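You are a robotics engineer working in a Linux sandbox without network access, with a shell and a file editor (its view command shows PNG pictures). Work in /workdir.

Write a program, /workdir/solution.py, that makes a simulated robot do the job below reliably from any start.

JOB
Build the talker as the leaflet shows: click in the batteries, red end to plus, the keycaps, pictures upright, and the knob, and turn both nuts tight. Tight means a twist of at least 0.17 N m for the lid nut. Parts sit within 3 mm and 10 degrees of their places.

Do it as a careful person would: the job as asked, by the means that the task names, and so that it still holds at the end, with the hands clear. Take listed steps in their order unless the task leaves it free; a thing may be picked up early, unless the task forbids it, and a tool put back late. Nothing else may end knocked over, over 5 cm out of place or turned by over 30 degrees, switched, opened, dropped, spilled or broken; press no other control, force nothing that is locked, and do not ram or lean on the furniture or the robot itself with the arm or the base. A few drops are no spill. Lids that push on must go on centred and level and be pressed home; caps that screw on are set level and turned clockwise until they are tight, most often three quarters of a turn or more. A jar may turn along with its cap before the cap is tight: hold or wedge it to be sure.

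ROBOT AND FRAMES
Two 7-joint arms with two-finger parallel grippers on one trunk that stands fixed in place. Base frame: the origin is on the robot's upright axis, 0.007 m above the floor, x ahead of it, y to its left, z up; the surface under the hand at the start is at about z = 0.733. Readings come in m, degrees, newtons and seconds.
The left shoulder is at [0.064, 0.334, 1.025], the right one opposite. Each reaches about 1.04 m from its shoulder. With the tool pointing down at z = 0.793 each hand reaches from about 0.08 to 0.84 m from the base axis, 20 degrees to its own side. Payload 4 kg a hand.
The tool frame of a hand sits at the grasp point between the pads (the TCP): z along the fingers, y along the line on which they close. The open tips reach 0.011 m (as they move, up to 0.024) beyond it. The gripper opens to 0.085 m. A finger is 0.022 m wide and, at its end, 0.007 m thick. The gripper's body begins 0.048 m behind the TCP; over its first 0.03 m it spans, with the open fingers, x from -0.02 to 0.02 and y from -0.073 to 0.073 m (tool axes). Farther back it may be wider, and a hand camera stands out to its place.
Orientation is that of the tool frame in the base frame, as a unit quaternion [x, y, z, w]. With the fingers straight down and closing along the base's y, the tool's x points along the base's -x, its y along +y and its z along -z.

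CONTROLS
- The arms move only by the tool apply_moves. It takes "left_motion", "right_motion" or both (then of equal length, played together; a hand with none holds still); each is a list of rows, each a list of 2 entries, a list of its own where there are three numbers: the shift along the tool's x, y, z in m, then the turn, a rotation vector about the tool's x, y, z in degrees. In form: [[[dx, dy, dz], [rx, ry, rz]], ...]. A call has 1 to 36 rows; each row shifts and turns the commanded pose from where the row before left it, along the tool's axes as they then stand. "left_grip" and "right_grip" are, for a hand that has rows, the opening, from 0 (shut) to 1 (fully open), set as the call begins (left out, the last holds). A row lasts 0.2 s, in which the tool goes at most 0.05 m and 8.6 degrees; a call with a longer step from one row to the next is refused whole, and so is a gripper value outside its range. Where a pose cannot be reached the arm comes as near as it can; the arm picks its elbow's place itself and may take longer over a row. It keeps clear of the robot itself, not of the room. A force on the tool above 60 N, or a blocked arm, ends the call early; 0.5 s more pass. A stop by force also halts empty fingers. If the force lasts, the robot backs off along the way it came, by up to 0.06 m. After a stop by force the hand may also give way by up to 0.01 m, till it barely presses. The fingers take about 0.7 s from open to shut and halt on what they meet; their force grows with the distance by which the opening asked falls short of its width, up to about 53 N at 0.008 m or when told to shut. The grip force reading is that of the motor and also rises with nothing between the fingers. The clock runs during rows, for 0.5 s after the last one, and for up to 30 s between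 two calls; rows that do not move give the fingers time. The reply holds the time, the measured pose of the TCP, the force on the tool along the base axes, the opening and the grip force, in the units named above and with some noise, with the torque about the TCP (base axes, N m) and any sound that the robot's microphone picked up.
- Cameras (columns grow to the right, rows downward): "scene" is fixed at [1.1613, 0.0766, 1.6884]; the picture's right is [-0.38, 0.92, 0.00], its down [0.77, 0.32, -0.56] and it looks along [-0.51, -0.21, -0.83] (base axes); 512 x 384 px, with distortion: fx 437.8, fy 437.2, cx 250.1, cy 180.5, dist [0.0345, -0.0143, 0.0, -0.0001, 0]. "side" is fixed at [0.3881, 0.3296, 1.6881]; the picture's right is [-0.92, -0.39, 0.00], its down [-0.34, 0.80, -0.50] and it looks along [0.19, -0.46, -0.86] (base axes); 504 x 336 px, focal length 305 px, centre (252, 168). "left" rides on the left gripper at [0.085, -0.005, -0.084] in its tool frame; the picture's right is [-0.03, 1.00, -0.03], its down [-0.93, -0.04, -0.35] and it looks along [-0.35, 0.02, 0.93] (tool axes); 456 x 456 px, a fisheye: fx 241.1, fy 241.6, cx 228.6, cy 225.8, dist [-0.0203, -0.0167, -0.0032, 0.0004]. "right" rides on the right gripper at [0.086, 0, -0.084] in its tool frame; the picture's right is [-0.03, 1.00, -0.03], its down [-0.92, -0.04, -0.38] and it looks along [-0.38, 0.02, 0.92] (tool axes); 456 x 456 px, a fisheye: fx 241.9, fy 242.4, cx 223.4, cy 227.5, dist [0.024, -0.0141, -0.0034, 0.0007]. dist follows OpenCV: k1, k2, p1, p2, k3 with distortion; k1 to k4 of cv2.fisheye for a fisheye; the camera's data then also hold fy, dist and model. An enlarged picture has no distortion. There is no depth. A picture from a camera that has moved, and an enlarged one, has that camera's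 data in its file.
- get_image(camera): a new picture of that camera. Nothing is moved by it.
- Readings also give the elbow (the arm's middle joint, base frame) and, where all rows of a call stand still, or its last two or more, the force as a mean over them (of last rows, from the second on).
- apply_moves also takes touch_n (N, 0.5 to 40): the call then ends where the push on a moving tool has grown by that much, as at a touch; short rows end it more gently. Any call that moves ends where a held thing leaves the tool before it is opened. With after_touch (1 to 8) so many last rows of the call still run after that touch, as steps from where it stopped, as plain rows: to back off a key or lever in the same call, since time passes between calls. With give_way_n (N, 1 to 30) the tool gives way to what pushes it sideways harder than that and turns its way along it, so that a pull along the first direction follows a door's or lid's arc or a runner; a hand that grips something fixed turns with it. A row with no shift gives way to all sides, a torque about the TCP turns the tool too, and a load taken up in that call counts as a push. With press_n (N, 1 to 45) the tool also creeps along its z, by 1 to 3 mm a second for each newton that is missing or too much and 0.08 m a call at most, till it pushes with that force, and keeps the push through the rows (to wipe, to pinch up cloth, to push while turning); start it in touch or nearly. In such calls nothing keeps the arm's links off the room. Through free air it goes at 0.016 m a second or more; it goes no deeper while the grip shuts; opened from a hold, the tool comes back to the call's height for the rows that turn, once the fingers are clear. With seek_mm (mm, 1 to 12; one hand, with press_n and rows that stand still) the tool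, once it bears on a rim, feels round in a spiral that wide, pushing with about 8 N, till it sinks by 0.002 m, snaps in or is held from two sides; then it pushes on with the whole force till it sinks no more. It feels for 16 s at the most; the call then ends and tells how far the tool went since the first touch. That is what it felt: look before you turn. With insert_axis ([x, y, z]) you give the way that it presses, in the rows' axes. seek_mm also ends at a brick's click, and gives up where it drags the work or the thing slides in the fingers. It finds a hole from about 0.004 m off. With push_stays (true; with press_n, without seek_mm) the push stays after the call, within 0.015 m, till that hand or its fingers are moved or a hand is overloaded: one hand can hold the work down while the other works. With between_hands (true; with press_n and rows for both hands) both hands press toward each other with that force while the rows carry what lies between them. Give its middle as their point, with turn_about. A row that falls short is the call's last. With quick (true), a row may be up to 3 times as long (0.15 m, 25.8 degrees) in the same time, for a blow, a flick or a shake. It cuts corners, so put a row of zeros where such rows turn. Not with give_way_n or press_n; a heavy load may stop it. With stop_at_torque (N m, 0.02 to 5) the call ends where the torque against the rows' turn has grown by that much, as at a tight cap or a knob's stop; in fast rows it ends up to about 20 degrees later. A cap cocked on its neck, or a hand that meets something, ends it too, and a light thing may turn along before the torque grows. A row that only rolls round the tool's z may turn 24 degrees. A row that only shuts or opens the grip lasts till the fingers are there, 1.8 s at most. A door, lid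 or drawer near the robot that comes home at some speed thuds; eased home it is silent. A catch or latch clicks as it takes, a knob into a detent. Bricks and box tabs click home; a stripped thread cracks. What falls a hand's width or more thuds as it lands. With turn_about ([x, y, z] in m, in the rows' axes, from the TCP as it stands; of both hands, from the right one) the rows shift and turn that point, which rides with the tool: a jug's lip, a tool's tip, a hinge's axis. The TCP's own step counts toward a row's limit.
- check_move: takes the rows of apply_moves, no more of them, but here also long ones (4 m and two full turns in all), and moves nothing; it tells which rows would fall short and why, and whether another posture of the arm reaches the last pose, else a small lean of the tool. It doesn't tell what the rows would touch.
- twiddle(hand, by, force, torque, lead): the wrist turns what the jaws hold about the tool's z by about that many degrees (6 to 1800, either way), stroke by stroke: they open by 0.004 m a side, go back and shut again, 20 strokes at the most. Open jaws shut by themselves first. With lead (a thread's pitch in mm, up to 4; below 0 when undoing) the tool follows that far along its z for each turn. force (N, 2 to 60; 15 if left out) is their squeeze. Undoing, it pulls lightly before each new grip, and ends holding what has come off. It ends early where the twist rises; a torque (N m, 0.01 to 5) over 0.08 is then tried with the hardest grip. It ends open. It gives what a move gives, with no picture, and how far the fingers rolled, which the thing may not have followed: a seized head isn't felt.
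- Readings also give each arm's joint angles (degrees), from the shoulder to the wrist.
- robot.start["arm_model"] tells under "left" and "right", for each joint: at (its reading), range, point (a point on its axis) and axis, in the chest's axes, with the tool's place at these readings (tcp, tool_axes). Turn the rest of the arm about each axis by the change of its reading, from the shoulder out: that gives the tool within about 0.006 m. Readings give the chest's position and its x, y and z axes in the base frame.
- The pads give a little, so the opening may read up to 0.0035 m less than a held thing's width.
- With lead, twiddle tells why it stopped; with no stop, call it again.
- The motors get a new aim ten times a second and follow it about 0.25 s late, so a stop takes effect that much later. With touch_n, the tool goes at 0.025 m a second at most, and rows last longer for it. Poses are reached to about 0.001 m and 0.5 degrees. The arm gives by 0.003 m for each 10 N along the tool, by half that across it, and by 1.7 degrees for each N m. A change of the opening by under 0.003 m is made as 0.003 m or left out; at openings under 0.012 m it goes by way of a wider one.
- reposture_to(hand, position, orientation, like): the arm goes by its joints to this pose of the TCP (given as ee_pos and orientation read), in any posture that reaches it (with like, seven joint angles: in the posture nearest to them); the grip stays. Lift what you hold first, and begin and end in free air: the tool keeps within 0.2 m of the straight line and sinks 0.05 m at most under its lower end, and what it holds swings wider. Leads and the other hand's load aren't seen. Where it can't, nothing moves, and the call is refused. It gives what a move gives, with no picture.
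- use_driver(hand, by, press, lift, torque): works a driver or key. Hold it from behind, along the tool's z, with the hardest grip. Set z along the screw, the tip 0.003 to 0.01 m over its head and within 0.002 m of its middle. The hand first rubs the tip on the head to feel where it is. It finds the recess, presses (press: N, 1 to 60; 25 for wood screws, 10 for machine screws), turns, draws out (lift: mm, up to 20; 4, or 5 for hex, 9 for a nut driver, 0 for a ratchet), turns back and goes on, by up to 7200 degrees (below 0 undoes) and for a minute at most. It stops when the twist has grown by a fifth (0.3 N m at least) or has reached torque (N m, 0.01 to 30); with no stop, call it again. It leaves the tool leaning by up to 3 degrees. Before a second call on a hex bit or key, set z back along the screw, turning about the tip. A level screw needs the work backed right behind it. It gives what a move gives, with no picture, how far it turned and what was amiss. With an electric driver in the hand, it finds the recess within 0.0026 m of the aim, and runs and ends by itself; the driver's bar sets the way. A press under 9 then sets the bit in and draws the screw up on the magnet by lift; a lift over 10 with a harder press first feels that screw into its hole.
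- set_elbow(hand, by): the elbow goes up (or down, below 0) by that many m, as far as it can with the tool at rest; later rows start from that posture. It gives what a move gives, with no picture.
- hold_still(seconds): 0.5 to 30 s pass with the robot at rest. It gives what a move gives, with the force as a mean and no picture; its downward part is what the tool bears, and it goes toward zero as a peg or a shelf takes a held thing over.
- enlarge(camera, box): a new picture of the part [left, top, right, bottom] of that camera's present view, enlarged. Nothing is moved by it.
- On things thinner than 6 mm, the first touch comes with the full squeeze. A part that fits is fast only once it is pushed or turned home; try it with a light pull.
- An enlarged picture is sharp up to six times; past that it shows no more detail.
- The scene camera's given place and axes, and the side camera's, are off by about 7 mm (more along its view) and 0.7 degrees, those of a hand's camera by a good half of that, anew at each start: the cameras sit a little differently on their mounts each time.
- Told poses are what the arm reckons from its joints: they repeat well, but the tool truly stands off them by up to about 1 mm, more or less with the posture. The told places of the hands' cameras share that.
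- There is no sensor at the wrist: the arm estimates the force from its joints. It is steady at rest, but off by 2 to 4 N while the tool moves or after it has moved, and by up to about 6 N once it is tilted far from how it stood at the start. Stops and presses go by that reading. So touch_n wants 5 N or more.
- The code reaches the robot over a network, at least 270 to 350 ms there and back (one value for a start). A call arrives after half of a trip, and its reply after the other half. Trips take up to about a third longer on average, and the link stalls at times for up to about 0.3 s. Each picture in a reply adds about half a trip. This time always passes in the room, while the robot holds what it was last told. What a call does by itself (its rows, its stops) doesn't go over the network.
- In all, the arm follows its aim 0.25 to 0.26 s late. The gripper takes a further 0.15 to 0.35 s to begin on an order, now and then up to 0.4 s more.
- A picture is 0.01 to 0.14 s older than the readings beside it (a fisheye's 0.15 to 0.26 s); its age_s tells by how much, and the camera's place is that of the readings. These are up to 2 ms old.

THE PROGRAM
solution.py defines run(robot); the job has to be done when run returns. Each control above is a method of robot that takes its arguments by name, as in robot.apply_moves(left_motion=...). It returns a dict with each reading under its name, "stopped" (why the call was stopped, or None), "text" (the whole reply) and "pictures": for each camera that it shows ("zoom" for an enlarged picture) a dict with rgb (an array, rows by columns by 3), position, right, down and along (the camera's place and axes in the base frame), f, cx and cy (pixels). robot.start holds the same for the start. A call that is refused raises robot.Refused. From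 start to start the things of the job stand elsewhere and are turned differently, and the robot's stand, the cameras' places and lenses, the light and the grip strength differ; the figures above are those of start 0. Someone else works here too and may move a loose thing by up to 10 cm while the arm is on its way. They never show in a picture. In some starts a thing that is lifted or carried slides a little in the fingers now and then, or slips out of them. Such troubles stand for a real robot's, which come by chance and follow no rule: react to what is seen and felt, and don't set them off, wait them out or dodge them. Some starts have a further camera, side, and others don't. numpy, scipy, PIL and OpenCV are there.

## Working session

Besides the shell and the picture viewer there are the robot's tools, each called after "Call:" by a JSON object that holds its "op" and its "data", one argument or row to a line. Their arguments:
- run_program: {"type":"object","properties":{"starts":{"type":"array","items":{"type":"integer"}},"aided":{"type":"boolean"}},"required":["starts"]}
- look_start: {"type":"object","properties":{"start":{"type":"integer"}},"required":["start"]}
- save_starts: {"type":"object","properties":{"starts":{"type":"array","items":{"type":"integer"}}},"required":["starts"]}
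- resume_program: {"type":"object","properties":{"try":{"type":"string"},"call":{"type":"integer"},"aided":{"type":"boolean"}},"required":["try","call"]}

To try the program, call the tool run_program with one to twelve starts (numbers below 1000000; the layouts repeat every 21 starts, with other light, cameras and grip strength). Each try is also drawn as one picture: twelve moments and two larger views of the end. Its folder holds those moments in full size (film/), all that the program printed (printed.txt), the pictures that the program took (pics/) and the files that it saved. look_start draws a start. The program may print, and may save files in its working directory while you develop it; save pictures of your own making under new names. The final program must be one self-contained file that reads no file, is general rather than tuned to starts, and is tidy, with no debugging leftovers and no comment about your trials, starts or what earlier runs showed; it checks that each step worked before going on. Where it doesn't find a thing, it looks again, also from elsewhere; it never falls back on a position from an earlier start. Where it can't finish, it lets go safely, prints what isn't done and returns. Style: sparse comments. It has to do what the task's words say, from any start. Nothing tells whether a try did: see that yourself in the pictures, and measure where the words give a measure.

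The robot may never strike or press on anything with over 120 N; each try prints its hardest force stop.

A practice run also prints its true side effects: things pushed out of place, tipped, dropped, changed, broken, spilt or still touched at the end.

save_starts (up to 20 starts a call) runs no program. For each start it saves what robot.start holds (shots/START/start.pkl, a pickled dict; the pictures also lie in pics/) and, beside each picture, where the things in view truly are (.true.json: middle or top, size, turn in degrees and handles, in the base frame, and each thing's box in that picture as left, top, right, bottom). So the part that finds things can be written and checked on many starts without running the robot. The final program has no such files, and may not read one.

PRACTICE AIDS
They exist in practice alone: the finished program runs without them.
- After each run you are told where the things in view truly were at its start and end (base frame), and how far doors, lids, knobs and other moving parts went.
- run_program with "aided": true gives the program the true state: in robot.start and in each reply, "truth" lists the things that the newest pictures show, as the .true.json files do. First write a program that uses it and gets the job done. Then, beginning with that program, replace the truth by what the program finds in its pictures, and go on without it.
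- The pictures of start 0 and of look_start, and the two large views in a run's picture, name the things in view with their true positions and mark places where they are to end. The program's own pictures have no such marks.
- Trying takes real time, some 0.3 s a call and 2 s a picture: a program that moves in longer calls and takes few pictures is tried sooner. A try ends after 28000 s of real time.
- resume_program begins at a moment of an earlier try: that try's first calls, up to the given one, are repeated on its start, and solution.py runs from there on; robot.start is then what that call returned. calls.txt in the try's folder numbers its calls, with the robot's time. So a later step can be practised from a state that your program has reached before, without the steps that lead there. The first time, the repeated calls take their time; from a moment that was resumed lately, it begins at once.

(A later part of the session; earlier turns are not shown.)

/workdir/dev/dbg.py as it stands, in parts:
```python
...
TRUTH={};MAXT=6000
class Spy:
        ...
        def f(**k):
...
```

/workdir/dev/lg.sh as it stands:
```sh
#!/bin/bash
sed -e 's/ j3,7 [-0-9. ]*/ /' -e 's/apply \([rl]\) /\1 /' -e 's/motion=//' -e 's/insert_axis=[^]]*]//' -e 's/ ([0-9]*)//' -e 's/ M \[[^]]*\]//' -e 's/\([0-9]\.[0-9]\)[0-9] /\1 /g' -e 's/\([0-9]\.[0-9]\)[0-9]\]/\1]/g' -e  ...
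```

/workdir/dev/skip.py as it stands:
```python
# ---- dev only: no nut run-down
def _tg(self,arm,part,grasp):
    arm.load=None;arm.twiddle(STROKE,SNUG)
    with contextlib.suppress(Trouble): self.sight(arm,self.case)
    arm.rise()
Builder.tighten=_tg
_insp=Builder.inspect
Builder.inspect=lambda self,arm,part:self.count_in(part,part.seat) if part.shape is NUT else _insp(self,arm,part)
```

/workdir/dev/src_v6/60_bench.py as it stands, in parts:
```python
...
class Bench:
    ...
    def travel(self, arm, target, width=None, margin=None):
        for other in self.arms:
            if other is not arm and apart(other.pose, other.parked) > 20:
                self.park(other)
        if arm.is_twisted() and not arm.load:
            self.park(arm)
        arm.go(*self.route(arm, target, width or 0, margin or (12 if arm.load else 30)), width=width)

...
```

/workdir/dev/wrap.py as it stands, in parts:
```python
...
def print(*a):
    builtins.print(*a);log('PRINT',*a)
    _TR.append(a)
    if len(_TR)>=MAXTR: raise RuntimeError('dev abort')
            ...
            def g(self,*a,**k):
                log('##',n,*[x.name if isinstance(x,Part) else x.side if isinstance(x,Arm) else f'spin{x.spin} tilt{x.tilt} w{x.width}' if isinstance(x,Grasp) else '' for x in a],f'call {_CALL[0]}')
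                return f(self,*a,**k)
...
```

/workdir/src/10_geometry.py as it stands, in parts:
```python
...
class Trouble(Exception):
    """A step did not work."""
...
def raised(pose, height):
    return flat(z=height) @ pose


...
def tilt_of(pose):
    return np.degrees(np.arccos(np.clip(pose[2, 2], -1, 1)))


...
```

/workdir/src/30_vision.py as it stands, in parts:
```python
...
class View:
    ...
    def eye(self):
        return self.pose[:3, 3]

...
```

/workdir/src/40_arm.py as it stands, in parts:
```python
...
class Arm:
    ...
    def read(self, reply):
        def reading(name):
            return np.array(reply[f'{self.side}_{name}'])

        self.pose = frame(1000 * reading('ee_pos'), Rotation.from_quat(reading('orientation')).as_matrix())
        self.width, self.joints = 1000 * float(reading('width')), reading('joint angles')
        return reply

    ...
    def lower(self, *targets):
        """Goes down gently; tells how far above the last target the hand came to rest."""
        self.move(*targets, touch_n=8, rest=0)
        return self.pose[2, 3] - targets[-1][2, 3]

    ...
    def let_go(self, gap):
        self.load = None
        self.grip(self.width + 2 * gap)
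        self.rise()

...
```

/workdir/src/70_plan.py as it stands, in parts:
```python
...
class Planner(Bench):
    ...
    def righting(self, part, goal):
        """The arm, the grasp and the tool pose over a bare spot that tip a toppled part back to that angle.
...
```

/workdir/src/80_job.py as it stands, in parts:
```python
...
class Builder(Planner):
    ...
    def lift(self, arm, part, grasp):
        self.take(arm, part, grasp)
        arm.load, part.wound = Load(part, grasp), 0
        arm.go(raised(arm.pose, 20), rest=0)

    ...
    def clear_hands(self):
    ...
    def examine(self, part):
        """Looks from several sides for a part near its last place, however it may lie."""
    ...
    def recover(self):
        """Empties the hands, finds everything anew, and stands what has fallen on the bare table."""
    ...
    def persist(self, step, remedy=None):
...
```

```bash
cd /workdir; cat dev/resume.py | cut -c1-200; echo ----; cat dev/mkresume.py; echo ----; cat dev/evset.py; echo ---; nproc; cat /tmp/ev0.txt | cut -c1-150 | head -100
```

```text
import base64
MAXTR=9
def _cal(self):
    st=pickle.load(open('/workdir/runs/089_start108/state_0324.pkl','rb'))
    self.height,self.clutter,self.first_yaw,self.case.pose=st['height'],st['clutter'],st['first_yaw'],st['case']
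    for k in('ground','airspace'):
        a=Area.__new__(Area);a.sides=st[k];setattr(self,k,a)
    for a,m in zip(self.arms,st['mounts']): a.mount_error=m
    while len(self.loose)>len(st['loose']): self.count_in(self.loose[0],self.loose[0].seat)
    for p,q in zip(self.loose,st['loose']): p.pose,p.seat=q['pose'],q['seat']
    a=[665.0, 99.0, 100.0, 102.9, 100.4]
    if a:
        p=self.handled=self.loose[0];p.pose=flat(a[0],a[1],self.height);p.colour=np.float32(a[2:])
        f=Builder.fit_next
        def once(self):
            Builder.fit_next=f;raise Trouble('resumed after a drop')
        Builder.fit_next=once
    self.persist(self.fit_next,self.recover)
Builder.build=_cal
----
# usage: mkresume.py RUNDIR STATECALL [x y r g b]  -> dev/resume.py
import sys
a=[float(x) for x in sys.argv[3:]]
open('/workdir/dev/resume.py','w').write(f'''
import base64
MAXTR=9
def _cal(self):
    st=pickle.load(open('/workdir/runs/{sys.argv[1]}/state_{int(sys.argv[2]):04d}.pkl','rb'))
    self.height,self.clutter,self.first_yaw,self.case.pose=st['height'],st['clutter'],st['first_yaw'],st['case']
    for k in('ground','airspace'):
        a=Area.__new__(Area);a.sides=st[k];setattr(self,k,a)
    for a,m in zip(self.arms,st['mounts']): a.mount_error=m
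    while len(self.loose)>len(st['loose']): self.count_in(self.loose[0],self.loose[0].seat)
    for p,q in zip(self.loose,st['loose']): p.pose,p.seat=q['pose'],q['seat']
    a={a}
    if a:
        p=self.handled=self.loose[0];p.pose=flat(a[0],a[1],self.height);p.colour=np.float32(a[2:])
        f=Builder.fit_next
        def once(self):
            Builder.fit_next=f;raise Trouble('resumed after a drop')
        Builder.fit_next=once
    self.persist(self.fit_next,self.recover)
Builder.build=_cal
''')
----
import sys;sys.path.insert(0,'/workdir/dev')
from load import *
import load
from multiprocessing import Pool
cv2.setNumThreads(1)
S=pickle.load(open('/workdir/dev/set.pkl','rb'))
def builder(s):
    B=Builder(Dummy());st=s['state']
    B.height,B.clutter,B.case.pose=st['height'],st['clutter'],st['case']
    B.ground,B.airspace=Area(np.eye(3)),Area(np.eye(3));B.ground.sides,B.airspace.sides=st['ground'],st['airspace']
    while len(B.loose)>len(st['loose']): B.count_in(B.loose[0],B.loose[0].seat)
    for p,q in zip(B.loose,st['loose']): p.pose=q['pose']
    part=[p for p in B.loose if p.shape is SH[s['shape']]][0];part.pose=s['guess'];part.colour=s['colour']
    class A:
        def __init__(a,v): a.v=v
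        def look(a,*k): return View(picture(s['run'],a.v['call']),a.v['fix'],a.v['screens'])
    B.tour=lambda *a:[A(v) for v in s['views']]
    return B,part
def one(i):
    s=S[i];B,part=builder(s);t0=time.time();got=[]
    bo=load.best_of
    def spy(f):
        f=list(f);r=bo(f)
        if len(r)==3: got.append(f)
        return r
    load.best_of=spy;ok=B.examine(part);load.best_of=bo
    t=s['truth'][0]
    def err(sh,T): return norm(moved(T,sh.bounds.mean(0))-t[0])
    F=got[-1][1:];good=max([f[0] for f in F if err(*f[1:])<7],default=0);bad=max([f[0] for f in F if err(*f[1:])>=7],default=0)
    res='miss' if not ok else 'ok' if err(part.shape,part.pose)<7 else 'WRONG'
    tl=tilt_of(part.pose@getattr(part.shape,'turn',np.eye(4))) if ok else -1
    return f"{i} {s['run']} {s['shape'][:4]} n{s['near']:.0f} t{t[2]}>{tl:.0f} {res} {good:.2f}/{bad:.2f} {time.time()-t0:.0f}s"
if __name__=='__main__':
    I=[int(a) for a in sys.argv[1:]] or [i for i,s in enumerate(S) if s['shape'] not in('BOARD','LID')]
    with Pool(2) as p:
        for k,r in enumerate(p.imap(one,I)): print(r,end='\n' if k%3==2 else ' | ',flush=True)
---
2
0 050/1 yes n116 t38>-1 miss 0.00/0.44 76s | 1 050/1 yes n335 t38>-1 miss 0.00/0.35 75s | 2 050/1 yes n326 t38>-1 miss 0.00/0.32 65s
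3 050/13 CELL n9 t30>20 ok 0.56/0.30 15s | 4 050/13 SPEA n71 t180>180 ok 0.67/0.38 48s | 5 050/13 SPEA n1 t180>180 ok 0.71/0.50 51s
6 050/13 SPEA n9 t94>94 ok 0.64/0.35 51s | 7 050/13 SPEA n23 t0>0 ok 0.94/0.35 49s | 8 050/13 drin n15 t34>33 ok 0.70/0.43 65s
9 050/13 no n49 t22>23 ok 0.60/0.44 68s | 10 050/13 no n10 t0>0 ok 0.77/0.58 67s | 12 050/13 NUT n91 t0>0 ok 0.72/0.38 18s
13 050/13 KNOB n62 t180>180 ok 0.79/0.43 22s | 14 050/13 KNOB n0 t180>180 ok 0.80/0.39 22s | 15 050/13 KNOB n13 t90>90 ok 0.63/0.40 22s
16 050/13 KNOB n9 t0>0 ok 0.74/0.20 21s | 17 050/2 yes n2 t0>0 WRONG 0.00/0.86 69s | 18 050/2 CELL n136 t0>3 WRONG 0.00/0.75 16s
19 050/2 CELL n28 t0>0 WRONG 0.00/0.75 15s | 20 050/2 CELL n17 t0>0 WRONG 0.00/0.74 15s | 21 050/2 CELL n35 t0>0 WRONG 0.00/0.74 15s
22 050/2 CELL n264 t0>0 WRONG 0.00/0.74 15s | 23 050/2 SPEA n70 t180>180 ok 0.73/0.36 52s | 24 050/2 SPEA n1 t180>180 ok 0.74/0.38 52s
25 050/2 SPEA n276 t180>94 WRONG 0.00/0.69 47s | 26 050/2 SPEA n239 t180>54 WRONG 0.00/0.66 46s | 27 050/2 SPEA n259 t180>54 WRONG 0.00/0.71 50s
28 050/2 eat n251 t0>37 WRONG 0.00/0.70 70s | 29 050/2 no n297 t0>0 WRONG 0.00/0.80 75s | 30 050/2 help n34 t0>0 WRONG 0.00/0.75 78s
31 050/3 SPEA n36 t0>0 ok 0.84/0.39 56s | 32 050/3 yes n548 t0>19 WRONG 0.00/0.85 75s | 33 050/3 yes n199 t18>28 WRONG 0.00/0.79 72s
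35 050/8 more n13 t28>28 ok 0.68/0.40 72s | 36 050/8 more n1 t0>3 ok 0.70/0.48 74s | 37 050/8 yes n66 t0>0 ok 0.82/0.49 80s
39 050/8 NUT n1 t0>2 ok 0.78/0.32 22s | 40 051/1 yes n71 t101>-1 miss 0.00/0.41 72s | 41 051/1 yes n29 t101>102 WRONG 0.00/0.51 77s
42 051/1 yes n59 t101>-1 miss 0.00/0.41 77s | 43 051/1 yes n336 t101>-1 miss 0.00/0.37 74s | 44 051/1 yes n174 t101>-1 miss 0.00/0.45 75s
45 051/1 yes n238 t101>-1 miss 0.00/0.44 75s | 46 051/10 CELL n14 t42>14 ok 0.70/0.15 16s | 48 051/10 drin n9 t0>0 ok 0.83/0.47 77s
49 051/10 KNOB n2 t0>4 ok 0.73/0.42 29s | 50 051/16 CELL n53 t94>1 ok 0.65/0.13 18s | 51 051/16 CELL n142 t9>-1 miss 0.00/0.00 19s
52 051/16 CELL n204 t9>-1 miss 0.00/0.26 17s | 53 051/16 CELL n567 t9>-1 miss 0.00/0.23 16s | 54 051/16 CELL n287 t9>-1 miss 0.00/0.00 17s
55 051/20 CELL n17 t98>12 ok 0.62/0.25 16s | 56 051/20 CELL n16 t76>0 ok 0.71/0.17 15s | 57 051/20 NUT n52 t0>1 ok 0.76/0.42 23s
58 071/15 CELL n103 t111>0 ok 0.80/0.00 18s | 59 071/206 CELL n28 t104>0 ok 0.72/0.00 19s | 60 071/206 eat n51 t0>0 ok 0.77/0.53 75s
61 071/4 NUT n57 t0>0 ok 0.67/0.31 24s | 63 081/10 eat n39 t0>0 ok 0.82/0.43 68s | 64 081/4 drin n75 t0>0 ok 0.84/0.45 69s
65 081/6 CELL n73 t120>0 ok 0.70/0.36 14s | 66 081/6 CELL n1 t107>0 ok 0.75/0.00 15s | 69 081/9 more n73 t0>0 ok 0.84/0.51 86s
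70 081/9 NUT n3 t0>1 ok 0.76/0.38 26s | 72 084/19 SPEA n70 t0>0 ok 0.86/0.29 63s | 73 084/19 SPEA n89 t0>0 ok 0.92/0.30 60s
74 084/6 no n21 t0>0 ok 0.84/0.61 80s | 77 089/108 NUT n27 t90>-1 miss 0.24/0.33 24s | 78 089/108 NUT n126 t90>-1 miss 0.00/0.39 23s
79 089/108 NUT n356 t0>-1 miss 0.00/0.22 23s | 80 089/117 yes n48 t0>0 ok 0.90/0.50 75s | 81 089/117 KNOB n59 t0>0 ok 0.72/0.37 28s
```

```bash
cd /workdir; python3 - <<'E'
s=open('dev/mkresume.py').read()
s=s.replace("""        def once(self):
            Builder.fit_next=f;raise Trouble('resumed after a drop')
""","""        flag=[]
        def once(self):
            if flag: return f(self)
            flag.append(1);raise Trouble('resumed after a drop')
""")
open('dev/mkresume.py','w').write(s)
E
python3 dev/mkresume.py 051_start1 171 641 41 125.3 167.4 134.4; python3 build.py dbg.py wrap.py skip.py resume.py; cat build.py; grep -n "FOUND\b.*=\|CONFIRMED.*=" src/*.py | head; (cd dev; nohup python3 evset.py 0 1 2 41 43 > /tmp/ev1.txt 2>&1 &) 
```

```text
1965 lines
import glob,sys,os
src=os.environ.get('SRC','/workdir/src')
fs=sorted(glob.glob(src+'/*.py'))+['/workdir/dev/'+f for f in sys.argv[1:]]
s='\n\n'.join(open(f).read().rstrip()+'\n' for f in fs)
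compile(s,'solution.py','exec')
open('/workdir/solution.py','w').write(s);print(len(s.splitlines()),'lines')
src/30_vision.py:3:FOUND, CONFIRMED = 0.6, 0.45  # shares of a shape's edges that have to fit
```

Call:
{"op": "resume_program", "data": {
  "try": "051_start1",
  "call": 182,
  "aided": true
}}

```text
start 1: the program ran to its end; ended at 701 s after 90 calls; force stops 0; side effects: none; picture: runs/091_start1/film.png
truly, at the start (base frame, m): talker case middle [0.663, 0.004, 0.77], turned -164.0 degrees; speaker middle [0.533, -0.306, 0.759], turned 58.0 degrees; switch board middle [0.732, -0.218, 0.758], turned 98.0 degrees; talker lid middle [0.766, 0.247, 0.768], turned -92.0 degrees; battery middle [0.866, -0.039, 0.756], turned 91.0 degrees; battery middle [0.617, -0.179, 0.756], turned 12.0 degrees; more keycap middle [0.874, -0.274, 0.757], turned 20.0 degrees; drink keycap middle [0.73, -0.498, 0.757], turned -102.0 degrees; eat keycap middle [0.711, -0.382, 0.757], turned -84.0 degrees; yes keycap middle [0.638, -0.339, 0.757], turned -80.0 degrees; no keycap middle [0.609, 0.348, 0.757], turned 83.0 degrees; help keycap middle [0.822, 0.012, 0.757], turned 15.0 degrees; lid nut middle [0.532, -0.36, 0.755], turned 75.0 degrees; lid nut middle [0.602, 0.226, 0.755], turned -143.0 degrees; volume knob middle [0.625, 0.435, 0.757], turned 29.0 degrees; battery rest middle [0.571, -0.232, 0.753], turned -102.0 degrees
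truly, at the end (base frame, m): talker case middle [0.661, 0.003, 0.77], turned -164.0 degrees; speaker middle [0.753, -0.031, 0.765], turned 63.0 degrees; switch board middle [0.653, 0.032, 0.77], turned -165.0 degrees; talker lid middle [0.85, 0.259, 0.768], turned -92.0 degrees; battery middle [0.703, -0.045, 0.766], turned -164.0 degrees; battery middle [0.649, -0.06, 0.766], turned -164.0 degrees; more keycap middle [0.712, 0.022, 0.781], turned -164.0 degrees; drink keycap middle [0.66, 0.008, 0.781], turned -164.0 degrees; eat keycap middle [0.608, -0.006, 0.781], turned -165.0 degrees; yes keycap middle [0.698, 0.07, 0.781], turned -164.0 degrees; no keycap middle [0.609, 0.348, 0.757], turned 83.0 degrees; help keycap middle [0.822, 0.012, 0.757], turned 15.0 degrees; lid nut middle [0.532, -0.36, 0.755], turned 75.0 degrees; lid nut middle [0.602, 0.226, 0.755], turned -143.0 degrees; volume knob middle [0.625, 0.435, 0.757], turned 29.0 degrees; battery rest middle [0.571, -0.232, 0.753], turned -102.0 degrees
Trying again: resumed after a drop
The talker is built.
```

```bash
cd /workdir; SRC=/workdir/dev/src_v6 python3 build.py; cat /tmp/ev1.txt; echo; pgrep -af evset; dev/lg.sh 091 1 | grep -v "^scan\| fit\|hunt" | cut -c1-190 | head -90
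```

```text
1749 lines
0 050/1 yes n116 t38>-1 miss 0.45/0.44 90s | 1 050/1 yes n335 t38>-1 miss 0.00/0.35 82s | 2 050/1 yes n326 t38>-1 miss 0.00/0.32 79s
41 051/1 yes n29 t101>100 ok 0.66/0.57 87s | 43 051/1 yes n336 t101>-1 miss 0.00/0.37 74s | 
PRINT Trying again: resumed after a drop
## clear_hands call 2
3 410.2 r 1 grip=0.128 [640.1 40.6 875.0 y14.3 t8.0] F [1.2 -1.7 -2.2] w 10.9 0.0 
4 411.6 r 3 [641.1 40.6 919.2 y14.3 t8.0] F [1.9 -0.5 -1.6] w 10.9 0.0 
## examine yes keycap call 4
5 415.8 r 15 [339.4 -269.4 961.7 y-0.4 t0.3] F [2.6 -0.9 -0.5] w 10.9 0.0 
6 420.5 l 15 grip=1.0 [647.9 53.1 932.7 y-19.8 t9.9] F [-0.9 1.4 -0.1] w 84.7 0.0 
8 425.6 l 18 grip=1.0 [626.7 10.5 930.4 y-140.0 t0.1] F [0.0 0.6 -0.8] w 84.7 0.1 
10 433.4 l 32 grip=1.0 [621.2 67.6 930.7 y99.9 t0.1] F [-0.9 0.4 -1.5] w 84.7 0.0 
 rum1 yes v3 q=0.2 [714.2 110.6 745.4 y145.4 t0.6] guess [641. 41. 748.] truth [670. -24. 774.] 107.0 101 31s
 rum2 T180_0 v3 q=0.5 [716.7 25.1 765.8 y16.2 t19.9] guess [641. 41. 748.] truth [670. -24. 774.] 107.0 101 12s
 rum3 T101_0 v3 q=0.4 [738.4 70.1 785.1 y-164.4 t1.3] guess [641. 41. 748.] truth [670. -24. 774.] 107.0 101 13s
## survey call 11
12 467.5 l 14 [338.8 269.4 960.0 y0.0 t0.1] F [-0.8 -0.4 -1.4] w 84.7 0.1 
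13 470.7 r 11 grip=0.0 [510.6 -299.6 1171.0 y-0.0 t21.9] F [1.5 -2.6 0.8] w 0.0 53.6 
27 480.4 r 11 [339.3 -268.7 960.8 y0.1 t0.1] F [2.7 -1.0 0.3] w 0.0 53.6 
28 483.6 l 12 grip=0.0 [509.9 210.0 1169.8 y-0.0 t22.2] F [-1.1 0.9 -0.3] w 0.0 49.6 
## examine yes keycap call 41
42 514.8 l 11 [339.5 269.2 960.1 y0.0 t0.2] F [-0.3 0.1 -0.2] w 0.0 49.5 
43 518.9 r 16 grip=1.0 [667.0 -10.0 932.8 y19.7 t9.7] F [1.3 -1.0 -0.7] w 85.1 0.1 
45 523.9 r 18 grip=1.0 [638.0 -16.3 931.1 y140.1 t0.1] F [2.1 -0.1 0.1] w 85.1 0.0 
47 527.5 r 11 grip=1.0 [670.7 -113.4 907.2 y100.4 t44.0] F [3.2 2.1 -1.4] w 85.1 0.0 
 rum238 yes v3 q=0.2 [597.8 -82.4 752.3 y8.4 t4.4] guess [670. -25. 748.] truth [670. -24. 774.] 107.0 101 34s
 rum239 T180_0 v3 q=0.5 [716.7 23.7 765.8 y105.7 t20.1] guess [670. -25. 748.] truth [670. -24. 774.] 107.0 101 13s
 rum240 T101_0 v3 q=0.5 [660.6 -76.6 760.1 y106.6 t18.7] guess [670. -25. 748.] truth [670. -24. 774.] 107.0 101 15s
## tip yes keycap call 48
## take left yes keycap spin0 tilt-29 w41 call 48
49 561.7 r 15 [339.1 -269.3 960.3 y-0.0 t0.1] F [3.3 -0.8 0.4] w 85.1 0.1 
50 566.0 l 17 grip=0.624 [670.0 -22.2 836.1 y106.0 t26.3] F [-1.6 -0.6 -1.8] w 53.2 0.0 
51 568.6 l touch_n=8 2 [668.9 -21.6 791.5 y106.0 t26.6] F [-1.4 0.5 -0.2] w 53.2 0.2 
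52 570.7 l 1 grip=0.0 [668.7 -21.6 791.6 y106.1 t26.5] F [-1.4 0.3 0.2] w 40.9 65.4 
53 571.9 l 1 [668.7 -21.2 810.9 y106.1 t26.5] F [-2.3 0.5 -0.7] w 40.9 65.7 
54 578.6 l 29 [700.2 -222.5 812.6 y-89.9 t60.2] F [-1.6 -0.4 -0.2] w 40.9 65.6 
55 581.8 l touch_n=8 2 [700.0 -223.4 770.3 y-89.9 t59.8] F [-2.1 -0.3 -0.5] w 40.9 65.5 {STOP2} 
56 583.2 l 1 grip=0.764 [700.1 -223.0 769.4 y-89.9 t59.9] F [-1.9 -0.4 -0.8] w 65.5 0.1 
57 584.6 l 3 [700.2 -223.1 814.9 y-89.7 t59.9] F [-2.7 -1.0 -1.4] w 65.5 0.0 
## examine yes keycap call 57
58 590.0 l 21 [342.1 272.6 958.9 y-0.0 t0.3] F [-1.0 1.2 -0.2] w 65.5 0.1 
59 595.3 l 20 grip=1.0 [659.1 -208.1 919.3 y-40.2 t34.0] F [-2.9 1.3 -1.9] w 85.1 0.0 
61 600.5 l 19 [340.2 270.3 960.2 y-0.1 t0.3] F [0.2 0.0 -2.1] w 85.1 0.1 
62 604.4 r 15 grip=1.0 [719.1 -283.6 930.2 y-80.0 t0.0] F [1.9 -0.8 -1.4] w 85.1 0.0 
64 611.8 r 30 grip=1.0 [556.3 -248.7 930.6 y140.1 t0.1] F [3.7 -0.4 -0.4] w 85.1 0.1 
 rum475 yes v3 q=0.6 [700.5 -243.3 747.1 y90.2 t0.2] guess [ 700. -258. 748.] truth [ 700. -244. 757.] 90.0 0 33s
 rum476 T180_0 v3 q=0.4 [697.7 -247.4 749.2 y90.5 t3.8] guess [ 700. -258. 748.] truth [ 700. -244. 757.] 90.0 0 14s
 rum477 T101_0 v3 q=0.4 [602.4 -235.4 753.7 y-14.2 t12.3] guess [ 700. -258. 748.] truth [ 700. -244. 757.] 90.0 0 14s
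#### advance yes keycap call 65
## shift yes keycap call 65
## take right yes keycap spin180 tilt0 w36 call 65
66 649.3 r 31 grip=0.565 [699.5 -242.8 818.2 y-89.6 t0.1] F [1.7 -0.2 0.3] w 48.3 0.0 
68 652.5 r touch_n=8 2 [700.3 -243.7 773.4 y-90.0 t0.3] F [2.0 0.5 0.4] w 48.3 0.0 
69 654.5 r 1 grip=0.0 [700.5 -243.6 773.8 y-90.0 t0.1] F [3.2 -1.0 0.6] w 36.0 66.7 
70 655.5 r 1 [699.9 -243.8 792.8 y-90.0 t0.2] F [2.1 -0.3 -0.9] w 36.0 66.4 
## set_down right spin180 tilt0 w36 call 70
71 660.3 r 20 [679.9 -139.9 798.6 y45.5 t0.0] F [2.9 -0.3 1.3] w 36.0 66.6 
 gauge q=0.8 [680.1 -139.3 772.0 y-134.5 t0.2] d [-0.3 -0.1 -0.9 0.3 0.1 -0.2]
73 663.4 r touch_n=8 2 [679.7 -140.4 773.8 y46.0 t0.0] F [2.5 -0.9 1.9] w 36.0 66.7 
74 664.8 r 1 grip=0.565 [679.8 -140.4 773.8 y46.0 t0.0] F [2.5 -0.9 2.0] w 47.6 0.1 
75 666.3 r 3 [680.0 -139.9 818.5 y46.0 t0.0] F [3.9 0.5 -0.1] w 47.6 0.0 
#### advance yes keycap call 75
## take left yes keycap spin90 tilt15 w36 call 75
76 670.0 r 14 [340.1 -270.3 959.7 y-0.1 t0.2] F [2.4 0.1 -0.4] w 47.6 0.1 
77 674.9 l 20 grip=0.565 [676.8 -139.1 821.6 y-44.3 t15.0] F [-1.0 1.0 -0.7] w 48.3 0.1 
79 678.1 l touch_n=8 2 [677.1 -137.3 776.2 y-43.9 t15.1] F [-1.8 0.7 -0.2] w 48.3 0.1 
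80 680.3 l 1 grip=0.0 [677.0 -137.2 776.4 y-43.9 t15.1] F [-1.6 0.8 0.3] w 36.0 67.0 
81 681.4 l 1 [676.7 -137.2 796.0 y-43.9 t15.1] F [-1.2 0.8 -0.3] w 36.0 67.1 
## seat left spin90 tilt15 w36 call 81
82 685.1 l 14 [698.8 74.8 831.2 y-74.1 t14.9] F [-0.3 0.0 -0.3] w 36.0 66.4 
 gauge q=0.8 [699.5 71.5 803.2 y-164.4 t2.1] d [ 1.0 -0.1 0.3 -1.9 -0.1 -0.3]
85 689.7 l touch_n=8 2 [698.8 74.8 801.4 y-74.1 t14.9] F [-1.7 -0.4 1.2] w 36.0 66.7 {STOP2} 
## click_in left yes keycap call 85
86 692.5 l touch_n=38 2 [698.0 75.5 800.3 y-74.1 t15.1] F [-3.1 0.4 3.1] w 36.0 66.7 {STOP2 'heard': 'snap' 'stopped in row 2 (left hand)': "the force on the tool changed by as much as was a
87 694.0 l 1 grip=0.482 [697.6 74.4 799.4 y-74.1 t14.9] F [-1.7 0.8 -0.4] w 40.9 0.0 
88 695.4 l 3 [698.3 74.0 845.0 y-74.1 t15.0] F [-1.7 0.0 -1.5] w 40.9 0.0 
PRINT The talker is built.
89 696.8 r 3 [340.2 -269.9 959.8 y0.0 t0.1] F [1.4 0.3 0.3] w 47.6 0.0 
90 700.7 l 15 [339.7 268.7 961.6 y0.3 t0.2] F [0.2 0.5 -0.5] w 40.9 0.1 
```

View /workdir/runs/091_start1/film.png

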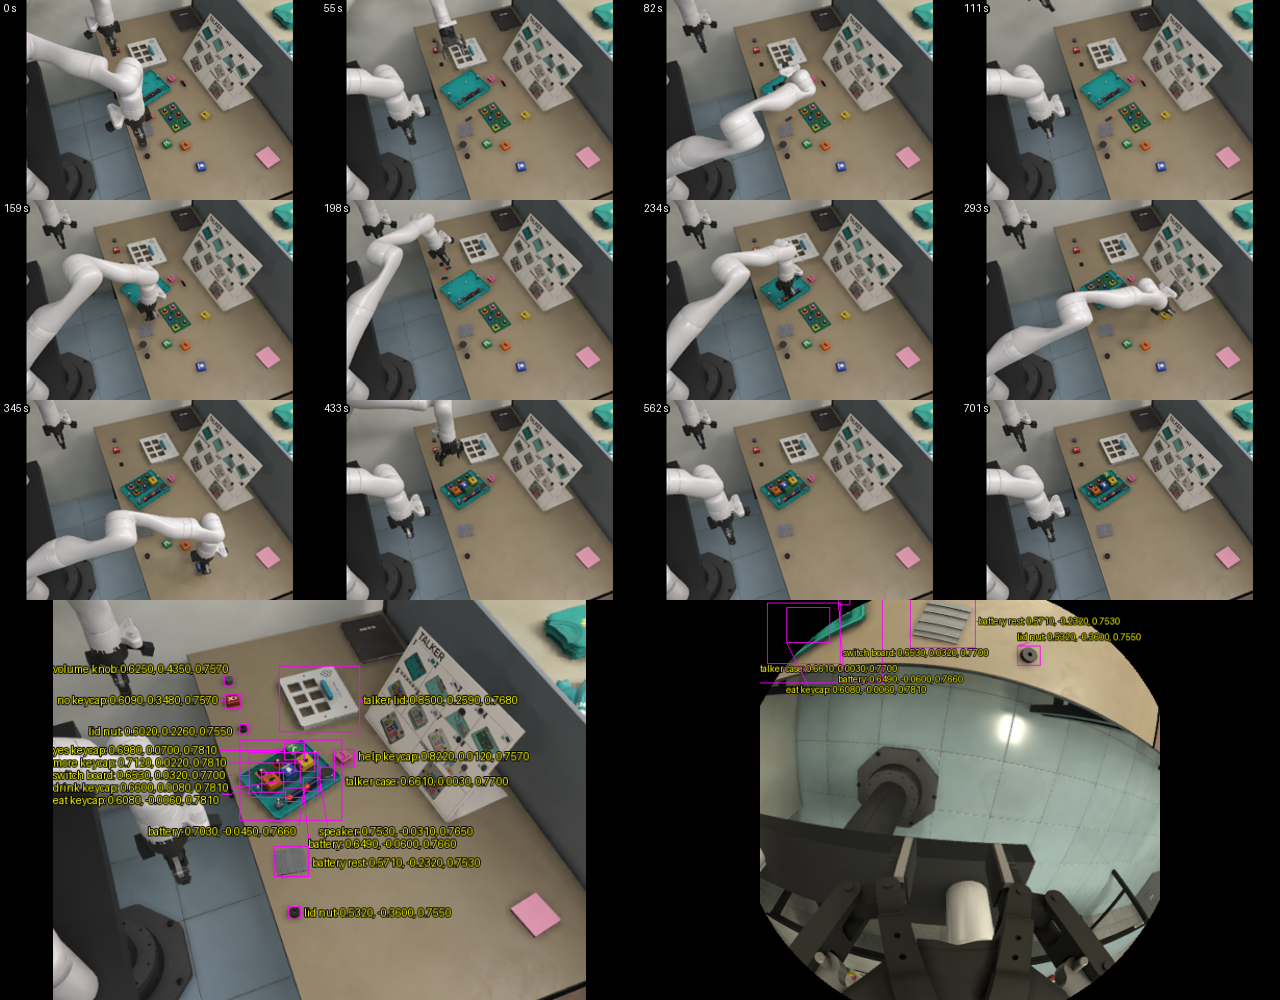

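```bash
cd /workdir; cat dev/topple.py; echo ----; cat dev/skip.py; echo ----; cat dev/drop.py; echo ----; sed -n 1,400p dev/wrap.py | cut -c1-200
```

```text
# ---- dev only: topples parts on purpose
def _build(self):
    self.persist(self.calibrate);self.persist(self.take_stock)
    for part in [self.loose[i] for i in WHICH]:
        try:
            up=part.shape;self.handled=part
            def first():
                sh=part.shape;old=getattr(sh,'turn',np.eye(4));sh.turn=old@FLIP
                try: arm,grasp,hand=self.righting(part,0)
                finally: sh.turn=old
                self.lift(arm,part,grasp);self.travel(arm,hand)
                if sh is up and (up is SPEAKER or up in KEYCAPS.values()): arm.lower(raised(hand,-10))
                else: arm.lower(raised(hand,-50))
                arm.let_go(12)
            for k in range(3):
                try: first()
                except Trouble as t: print(t);self.clear_hands()
                ok=self.examine(part);ang=tilt_of(part.shape.turn) if part.toppled else 0
                print(part.name,'toppled',ok,round(ang),tr(part))
                if ang>170 or not ok or (up is NUT and k): break
            for k in range(4):
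                try: self.recover();break
                except Trouble as t: print('TROUBLE',t,tr(part))
            print(part.name,'stood up',tr(part))
        except Trouble as t:
            print('TROUBLE',t,tr(part));self.clear_hands()
def tr(part): return [(t['centre'],t.get('tilt')) for k,v in TRUTH.items() if part.name in k for t in v]
Builder.build=_build;MAXTR=40;WHICH=(2,4,-1);MAXT=2100
----
# ---- dev only: no nut run-down
def _tg(self,arm,part,grasp):
    arm.load=None;arm.twiddle(STROKE,SNUG)
    with contextlib.suppress(Trouble): self.sight(arm,self.case)
    arm.rise()
Builder.tighten=_tg
_insp=Builder.inspect
Builder.inspect=lambda self,arm,part:self.count_in(part,part.seat) if part.shape is NUT else _insp(self,arm,part)
----
# ---- dev only: lets parts fall now and then
MAXTR=18;_go=Arm.go;_RNG=[];PDROP=0.2
def _g(self,*targets,**k):
    if not _RNG: _RNG.append(np.random.default_rng(int(abs(self.mount[0,3])*1e4+abs(self.mount[1,3])*1e6)))
    if self.load and len(targets)>3 and _RNG[0].random()<PDROP:
        n=int(_RNG[0].integers(1,len(targets)+1))
        _go(self,*targets[:n],**k)
        load,self.load=self.load,None
        self.move(*(targets[n:n+4] or targets[-1:]),width=self.width+8)
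        self.grip(0);load.part.pose=self.pose@self.held;self.load=load
        raise Trouble(f'INJECTED drop of {load.part.name} at {n}/{len(targets)}')
    return _go(self,*targets,**k)
Arm.go=_g
----
# ---- dev only: run with logging
import builtins,traceback
def print(*a):
    builtins.print(*a);log('PRINT',*a)
    _TR.append(a)
    if len(_TR)>=MAXTR: raise RuntimeError('dev abort')
_TR=[];MAXTR=6
for _n in ('take','set_down','slide_case','seat','click_in','straddle','examine','tighten','inspect','clear_hands','survey','calibrate','tip','shift'):
    if hasattr(Builder,_n):
        def _w(f,n=_n):
            def g(self,*a,**k):
                log('##',n,*[x.name if isinstance(x,Part) else x.side if isinstance(x,Arm) else f'spin{x.spin} tilt{x.tilt} w{x.width}' if isinstance(x,Grasp) else '' for x in a],f'call {_CALL[0]}')
                return f(self,*a,**k)
            return g
        setattr(Builder,_n,_w(getattr(Builder,_n)))
_advance=Builder.advance
def _adv(self,part):
    st={k:v for k,v in self.__dict__.items() if k!='arms'}
    def pk(p): return dict(pose=p.pose,seat=p.seat,name=p.name)
    st=dict(height=self.height,clutter=self.clutter,ground=self.ground.sides,airspace=self.airspace.sides,first_yaw=self.first_yaw,
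            case=self.case.pose,loose=[pk(p) for p in self.loose],fitted=list(_FITTED),mounts=[a.mount_error for a in self.arms])
    pickle.dump(st,open(f'state_{_CALL[0]:04d}.pkl','wb'))
    log(f'#### advance {part.name} call {_CALL[0]}')
    return _advance(self,part)
Builder.advance=_adv
_FITTED=[];_joined=Shape.joined
def _j(self,other,pose):
    _FITTED.append(pose);return _joined(self,other,pose)
Shape.joined=_j
_run=run
def run(robot):
    try: _run(Spy(robot))
    except Exception: builtins.print(traceback.format_exc()[-600:] if len(_TR)<MAXTR else "dev abort")
```

```bash
cd /workdir; sed -n 1,331p src/30_vision.py
```

```text
# ---------------------------------------------------------------- fitting shapes to pictures

FOUND, CONFIRMED = 0.6, 0.45  # shares of a shape's edges that have to fit
SEATED = (5, 5, 0.02, 0.02, 0.02, 10)
LYING = (5, 5, 1.0, 0.02, 0.02, 10)
LOOSE = (5, 5, 3.0, 3, 3, 10)
ASKEW = (5, 5, 10.0, 10, 10, 10)


class View:
    """An enlarged picture with its camera; screens are (pose, boxes) that hide things in it."""

    def __init__(self, picture, mount_error, screens=()):
        self.told = camera_pose(picture)
        self.pose = self.told @ mount_error
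        self.focal = picture['f']
        self.centre = np.array([picture['cx'], picture['cy']]) - 0.5
        self.rgb = np.asarray(picture['rgb'], np.uint8)
        self.size = np.array(self.rgb.shape[1::-1])
        self.screens = list(screens)
        self.image = cv2.GaussianBlur(16 * np.sqrt(self.rgb + np.float32(10)), (0, 0), 0.9)
        self.blurred = blurrer(self.image)
        self.grain = np.median(norm(np.diff(self.image[::4], axis=1), axis=2))

    @property
    def eye(self):
        return self.pose[:3, 3]

    def project(self, points):
        local = (points - self.eye) @ self.pose[:3, :3]
        return local[..., :2] / np.maximum(local[..., 2:], 1) * self.focal + self.centre

    def pixel_size(self, point):
        return abs((point - self.eye) @ self.pose[:3, 2]) / self.focal

    def shows(self, points):
        spots = self.project(points)
        clear = ((spots > 3) & (spots < self.size - 4)).all(1)
        for pose, boxes in self.screens:
            clear &= ~hidden(moved(inv(pose), points), moved(inv(pose), self.eye), boxes)
        return clear

    def colour_of(self, shape, pose):
        return np.median(sampled(self.image, self.project(moved(pose, [shape.tops]))), (0, 1))

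    def tinted(self, colour):
        """This view with a fourth channel: how like that colour each pixel is, from 0 to 100."""
        view, ratio = copy.copy(self), np.log(self.image / colour)
        view.image = np.dstack([self.image, 100 * np.exp(-(ratio.std(2) / 0.06) ** 2 - (2 * ratio.mean(2)) ** 2)])
        view.blurred = blurrer(view.image)
        return view

    def flatten(self, points, image):
        """Samples the image at a grid of points; also tells which of them are in clear view."""
        clear = np.zeros(self.rgb.shape[:2], np.uint8)
        clear[2:-2, 2:-2] = 1
        for pose, boxes in self.screens:
            for box in boxes:
                hull = cv2.convexHull(self.project(moved(pose, corners(box))).astype(np.int32))
                cv2.fillConvexPoly(clear, hull, 0)
        spots = self.project(points).astype(np.float32)
        return (cv2.remap(image, spots, None, cv2.INTER_LINEAR, borderMode=cv2.BORDER_REPLICATE),
                cv2.remap(clear, spots, None, cv2.INTER_NEAREST) > 0)

    def edge_field(self, plane, half, step):
        """Edge directions on a plane: two channels without their sense, two from dark to bright."""
        ticks = np.arange(-half, half + 1) * step
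        x, y = np.meshgrid(ticks, ticks)
        ratio = step / self.pixel_size(plane[:3, 3])
        image = self.blurred(round(ratio)) if ratio > 1.5 else self.image
        patch, clear = self.flatten(moved(plane, np.dstack([x, y, 0 * x])), image)
        gy, gx = np.gradient(patch, axis=(0, 1))
        power = (gx * gx + gy * gy).sum(2)
        floor = max(9 * np.median(power), 2.0 * min(ratio, 3)) + 0.15 * cv2.dilate(power, np.ones((5, 5)))
        lx, ly = gx.sum(2), gy.sum(2)
        length = np.sqrt(lx * lx + ly * ly + 3 * floor)
        field = np.array([(gx * gx - gy * gy).sum(2) / (power + floor),
                          2 * (gx * gy).sum(2) / (power + floor), lx / length, ly / length])
        return (field * clear).astype(np.float32)

    def search(self, shape, guess, reach, turns, step, coarse=True, count=1):
        """Slides and turns the shape in its own plane; gives the best scores with their poses."""
        plane = guess @ flat(z=shape.face)
        half, slide = int(1.25 * shape.radius / step) + 2, int(np.ceil(reach / step))
        field = self.edge_field(plane, half + slide, step)
        eye = moved(inv(plane), self.eye)
        best, best_turn = np.zeros((2, 2 * slide + 1, 2 * slide + 1), np.float32)
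        for turn in turns:
            pose = guess @ flat(yaw=turn)
            edges = shape.seen_from(moved(inv(pose), self.eye), coarse)
            if len(edges) < 12:
                continue
            points = moved(inv(plane) @ pose, [edges[:, :3], edges[:, :3] + 0.1 * edges[:, 3:6]])
            points = eye[:2] + (points[..., :2] - eye[:2]) * eye[2] / (eye[2] - points[..., 2:])
            tx, ty = unit(points[1] - points[0]).T
            shade = edges[:, 6]
            weights = np.c_[(ty * ty - tx * tx) * (shade == 0), -2 * tx * ty * (shade == 0),
                            -ty * shade, tx * shade]
            cells = np.clip(np.rint(points[0] / step).astype(int) + half, 0, 2 * half)
            stamp = np.zeros((4, 2 * half + 1, 2 * half + 1), np.float32)
            np.add.at(stamp, (slice(None), cells[:, 1], cells[:, 0]), weights.T / len(edges))
            scores = sum(cv2.matchTemplate(*pair, cv2.TM_CCORR) for pair in zip(field, stamp))
            best_turn[scores > best] = turn
            best = np.maximum(best, scores)
        found = []
        for _ in range(count):
            _, score, _, cell = cv2.minMaxLoc(best)
            turn = float(best_turn[cell[::-1]])
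            found.append((score, guess @ flat(*(np.array(cell) - slide) * step, 0, turn)))
            cv2.circle(best, cell, half // 2, 0, -1)
        return found

    def match(self, shape, pose, reach):
        """Pairs the shape's visible edge samples with the nearest edges in the picture."""
        edges = shape.seen_from(moved(inv(pose), self.eye))
        edges = edges[self.shows(moved(pose, edges[:, :3]))]
        if len(edges) < 12:
            return np.zeros((0, 7)), np.zeros((0, 2)), np.zeros((0, 2)), edges
        spots = self.project(moved(pose, edges[:, :3]))
        along = unit(self.project(moved(pose, edges[:, :3] + 0.1 * edges[:, 3:6])) - spots)
        across = np.c_[along[:, 1], -along[:, 0]]
        ticks = np.arange(-reach - 1, reach + 1.1, 0.5)
        probes = spots[:, None] + ticks[:, None] * across[:, None]
        lanes = [sampled(self.image, probes + side * along[:, None]) for side in (-1.5, 0, 1.5)]
        profile, askew = sum(lanes) / 3, norm(lanes[2] - lanes[0], axis=2)[:, 2:-2]
        slope = profile[:, 2:] - profile[:, :-2]
        strength = norm(slope, axis=2) * (slope.sum(2) * edges[:, 6:] >= 0)
        before, here, after = strength[:, :-2], strength[:, 1:-1], strength[:, 2:]
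        least = max(1.5, 2.5 * self.grain)
        merit = np.minimum(here, 5 * least) * np.exp(-1.4 * (ticks[2:-2] / reach) ** 2)
        merit *= (here >= before) & (here > after) & (here > least) & (askew < 1.2 * here)
        found = merit.max(1) > 0
        pick = np.arange(len(edges)), merit.argmax(1)
        bend = before[pick] - 2 * here[pick] + after[pick] - 1e-6
        offset = ticks[2:-2][pick[1]] + 0.25 * (before[pick] - after[pick]) / bend
        targets = spots + across * offset[:, None]
        return edges[found], targets[found], across[found], edges

    def has_colours(self, shape, pose):
        """Tells which way round a part lies whose edges look alike both ways."""
        if shape is BOARD:
            pads = [oblong(x, y, 22, 22, 2, 4)[:, :3] for x, y in SWITCHES]
            return (sampled(self.image, self.project(moved(pose, pads))).mean(1) * PAD_HUES).sum() > 0
        if shape is not CELL:
            return True
        points = [[(x, y, 6) for y in (-4, 0, 4)] for x in (17, 3, -17)] + [[(17, -13, 0), (17, 13, 0), (32, 0, 0)]]
        end, middle, tail, beside = sampled(self.image, self.project(moved(pose, points))) @ (1, -1, 0)
        return end.max() > max(middle.max(), tail.max(), np.median(beside)) + 20

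    def locate(self, shape, guess, reach, swing, slack=LYING):
        """Finds the shape within reach and swing of a guess; gives the fit's share and the pose."""
        pixel = self.pixel_size(guess[:3, 3])
        step = max(shape.radius / (80 if shape.big else 32), pixel)
        swing = min(swing, shape.period / 2)
        pose = guess
        for coarse in (True, False):
            angle = np.degrees(1.8 * step / shape.radius)
            turns = np.linspace(-swing, swing, 2 * int(np.ceil(swing / angle)) + 1)
            pose = self.search(shape, pose, reach, turns, step, coarse)[0][1]
            reach, step = 3 * step, max(step / 3, pixel)
            swing = swing if shape.round else min(swing, angle)
        return best_of(refine([self], shape, start, slack) for start in (pose, guess))

    def hunt(self, shape, height):
        """Looks all over the picture for a shape that lies at that height."""
        leads = []
        for x, y in itertools.product((-80, 110, 300, 490), (-480, -290, -95, 95, 290, 480)):
            middle = flat(self.eye[0] + x, self.eye[1] + y, height)
            leads += self.search(shape, middle, 98, shape.turns, shape.stride, count=1 if shape.big else 2)
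        leads.sort(key=lambda lead: -lead[0])
        fit = best_of(self.locate(shape, pose @ flat(yaw=turn), 4 * shape.stride, 10)
                      for _, pose in leads[:6] for turn in {0, 180 * shape.big})
        return fit if shape.big else best_of(self.locate(shape, fit[1] @ flat(yaw=turn), 12, 10)
                                             for turn in (0, 90, 180, 270))

    def sweep(self, shape, guess, depth, slack=LOOSE):
        """Fits of a shape whose place on the line of sight is known only to within that depth."""
        ray = self.eye - shape.middle(guess)
        return [self.locate(shape, frame(ray * z / ray[2]) @ guess, shape.radius / 16, 3, slack)
                for z in np.arange(-depth, depth + 1, 4 if shape.big else 1.6)]

    def rummage(self, shape, guess, taken):
        """Likely poses of a shape that may have fallen onto other things, but not at the points taken."""
        slope, turns = (6, np.arange(-28, 29, 4)) if shape.big else (18, shape.turns)
        leads = [lead for spot in itertools.product((-70, 0, 70), (-70, 0, 70), (2, 26)) for tilt in tilts_of(slope)
                 for lead in self.search(shape, guess @ frame(spot) @ tilt, 36, turns, shape.stride)]

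        def best_free(fits, count, alike):
            spots, chosen = [*self.project(taken)] * alike, []
            for _, pose in sorted(fits, key=lambda fit: -fit[0]):
                spot, near = self.project(shape.middle(pose)), 4 / self.pixel_size(pose[:3, 3])
                if (len(chosen) < count and sum(norm(spot - other) < near for other in spots) < alike
                        and self.shows(moved(pose, shape.tops)).mean() > 0.7):
                    spots.append(spot)
                    chosen.append(pose)
            return chosen

        return best_free([self.locate(shape, pose, 2 * shape.stride, 8, ASKEW)
                          for pose in best_free(leads, 40, 8)], 6, 2)

    def cross_check(self, views, shape, lead, heights):
        """Moves a lead along the line of sight to where the other views see it too, and fits it to all."""
        middle, others = shape.middle(lead), [view for view in views if view is not self]
        ray = self.eye - middle

        def support(pose):
            matches = [view.match(shape, pose, 2.5) for view in others]
            return sum(len(found) / (len(visible) + 20) for found, _, _, visible in matches)

        pose = max((frame(ray * (z - middle[2]) / ray[2]) @ lead for z in heights), key=support)
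        for _ in range(3):
            share, pose = refine([self, *others], shape, pose, ASKEW)
        return share, pose


def refine(views, shape, guess, slack):
    """Gives the share of the visible edges that fit, and the fitted pose."""
    pivot = flat(z=shape.face)
    change = np.zeros(6)

    def pose_of(six):
        return guess @ pivot @ nudge(six) @ inv(pivot)

    def misfit(six):
        pose = pose_of(six)
        return np.concatenate([((view.project(moved(pose, edges[:, :3])) - targets) * across).sum(1)
                               for view, (edges, targets, across, _) in zip(views, matches)])

    for reach in (4, 2.5, 2):
        matches = [view.match(shape, pose_of(change), reach) for view in views]
        found, _, _, visible = map(np.vstack, zip(*matches))
        if len(found) < 30 * len(views):
            return 0.0, guess
        change = robust_fit(misfit, change, slack, reach / 3)
    fitting = np.exp(-0.5 * misfit(change) ** 2)
    share, telling = fitting.sum() / len(visible), np.count_nonzero(visible[:, 6])
    if telling and not shape.big:
        share = min(share, fitting[found[:, 6] != 0].sum() / telling + 0.15)
    return share * views[0].has_colours(shape, pose_of(change)), pose_of(change)


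def fits_of_fallen(views, shape, guess, taken):
    """Fits to all views of a shape that lies near the guess, or higher, and may lean."""
    fits, heights = [], shape.middle(guess)[2] + np.arange(0, 56, 3)
    for view in views[:2]:
        for lead in view.rummage(shape, guess, taken):
            starts = [lead, shape.laid_flat(lead), shape.laid_flat(lead) @ flat(yaw=180)]
            fits += [view.cross_check(views, shape, start, heights)
                     for start in starts[:2 if shape.round or shape.big else 3]]
    return fits


def fits_by_colour(views, shape, guess, taken, colour):
    """Fits to the spot near the guess where all views show that colour, with a bonus for covering it."""
    scouts = [view.tinted(colour) for view in views]

    def likeness(points):
        patches = [scout.flatten(points, scout.image[..., 3] / 100) for scout in scouts]
        return np.array([np.where(clear, patch, 0.3) for patch, clear in patches])

    space = guess[:3, 3] + np.mgrid[-140:141:2, -140:141:2, -4:80:2].T
    votes = np.array([likeness(layer).prod(0) * (gap_to(taken, layer) > 15) for layer in space])
    blobs = ndimage.gaussian_filter(votes, 2.5) - ndimage.gaussian_filter(votes, (2.5, 12, 12))
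    spot = space.reshape(-1, 3)[blobs.argmax()]
    halves = np.array_split(shape.turns, 1 if shape.round else 2)
    for (view, scout), tilt, turns in itertools.product(zip(views, scouts), tilts_of(18), halves):
        lead = scout.search(shape, frame(spot) @ tilt @ flat(z=-shape.face), 10, turns, shape.stride)[0][1]
        lead = scout.locate(shape, lead, 2 * shape.stride, 8, ASKEW)[1]
        share, pose = view.cross_check(views, shape, lead, spot[2] + np.arange(-21, 16, 3))
        body = 0.8 * shape.edges[:, :3] + 0.2 * shape.bounds.mean(0)
        yield share + 0.25 * (likeness(moved(pose, [body])).mean() - 0.4), pose


def gap_to(taken, points):
    return norm((points[..., None, :] - taken) * (1, 1, 0.6), axis=-1).min(-1, initial=np.inf)


def tilts_of(slope):
    return [turned(a * slope, b * slope) for a in range(-2, 3) for b in range(-2, 3) if abs(a) + abs(b) < 3]


def best_of(fits):
    return max(fits, key=lambda fit: fit[0])


def blurrer(image):
    return functools.cache(lambda ratio: cv2.GaussianBlur(image, (0, 0), ratio / 2))


def sampled(image, spots):
    return cv2.remap(np.asarray(image, np.float32), spots.astype(np.float32), None, cv2.INTER_CUBIC,
                     borderMode=cv2.BORDER_REPLICATE).clip(0)


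def camera_pose(picture):
    axes = np.array([picture['right'], picture['down'], picture['along']]).T
    return frame(np.array(picture['position']) * 1000, Rotation.from_matrix(axes).as_matrix())


def robust_fit(misfit, start, slack, scale):
    """Gauss-Newton steps that discount outliers; slack is each unknown's expected size."""
    values, prior = np.array(start, float), 1 / np.square(np.array(slack, float))
    for _ in range(4):
        error = misfit(values)
        slopes = np.array([(misfit(values + 1e-3 * axis) - error) * 1e3
                           for axis in np.eye(len(values))])
        weighted = slopes / (1 + (error / scale) ** 2) ** 2
        values -= np.linalg.solve(weighted @ slopes.T + np.diag(prior),
                                  weighted @ error + prior * values)
    return values


def fit_mount(sightings, shape):
    """From fits of one still shape in several views: the camera's mount error and the pose."""
    matches = [(view, *view.match(shape, pose, 2)[:3]) for view, pose in sightings]
    first = sightings[0][1]
    guess = flat(*first[:3, 3], yaw_of(first))

    def misfit(values):
        errors = []
        for (view, edges, targets, across), sag in zip(matches, values[12:].reshape(-1, 3)):
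            view.pose = frame(sag) @ view.told @ nudge(values[:6])
            spots = view.project(moved(guess @ nudge(values[6:12]), edges[:, :3]))
            errors.append(((spots - targets) * across).sum(1))
        return np.concatenate(errors)

    slack = [4, 4, 9, 0.5, 0.5, 0.5, 20, 20, 20, 0.05, 0.05, 5] + [0.25] * 3 * len(matches)
    values = np.zeros(len(slack))
    for scale in (100, 3, 0.7):
        values = robust_fit(misfit, values, slack, scale)
    return nudge(values[:6]), guess @ nudge(values[6:12]), abs(values[12:]).max()
```

```bash
cd /workdir; cat > dev/topple2.py <<'E'
# ---- dev only: stands nuts and the knob on their rims, then rights them by their faces alone
def _build(self):
    self.persist(self.calibrate);self.persist(self.take_stock)
    for part in [self.loose[i] for i in (-3,-1)]:
        for sh in part.forms:
            if isinstance(sh,Toppled) and tilt_of(sh.turn)<120:
                part.forms[sh]=[g for g in part.forms[sh] if g.width<20]
        try:
            self.handled=part
            sh=part.shape;old=getattr(sh,'turn',np.eye(4));sh.turn=old
            arm,grasp,hand=self.righting(part,90)
            self.lift(arm,part,grasp);self.travel(arm,hand)
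            arm.lower(raised(hand,-60));arm.let_go(12)
            ok=self.examine(part)
            print(part.name,'toppled',ok,part.toppled,tr(part))
            for k in range(3):
                try: self.recover();break
                except Trouble as t: print('TROUBLE',t,tr(part))
            print(part.name,'after',part.toppled,tr(part))
        except Trouble as t:
            print('TROUBLE',t,tr(part));self.clear_hands()
def tr(part): return [(t['centre'],t.get('tilt')) for k,v in TRUTH.items() if part.name in k for t in v]
Builder.build=_build;MAXTR=14;MAXT=2100
E
python3 build.py dbg.py wrap.py topple2.py
```

```text
1956 lines
```

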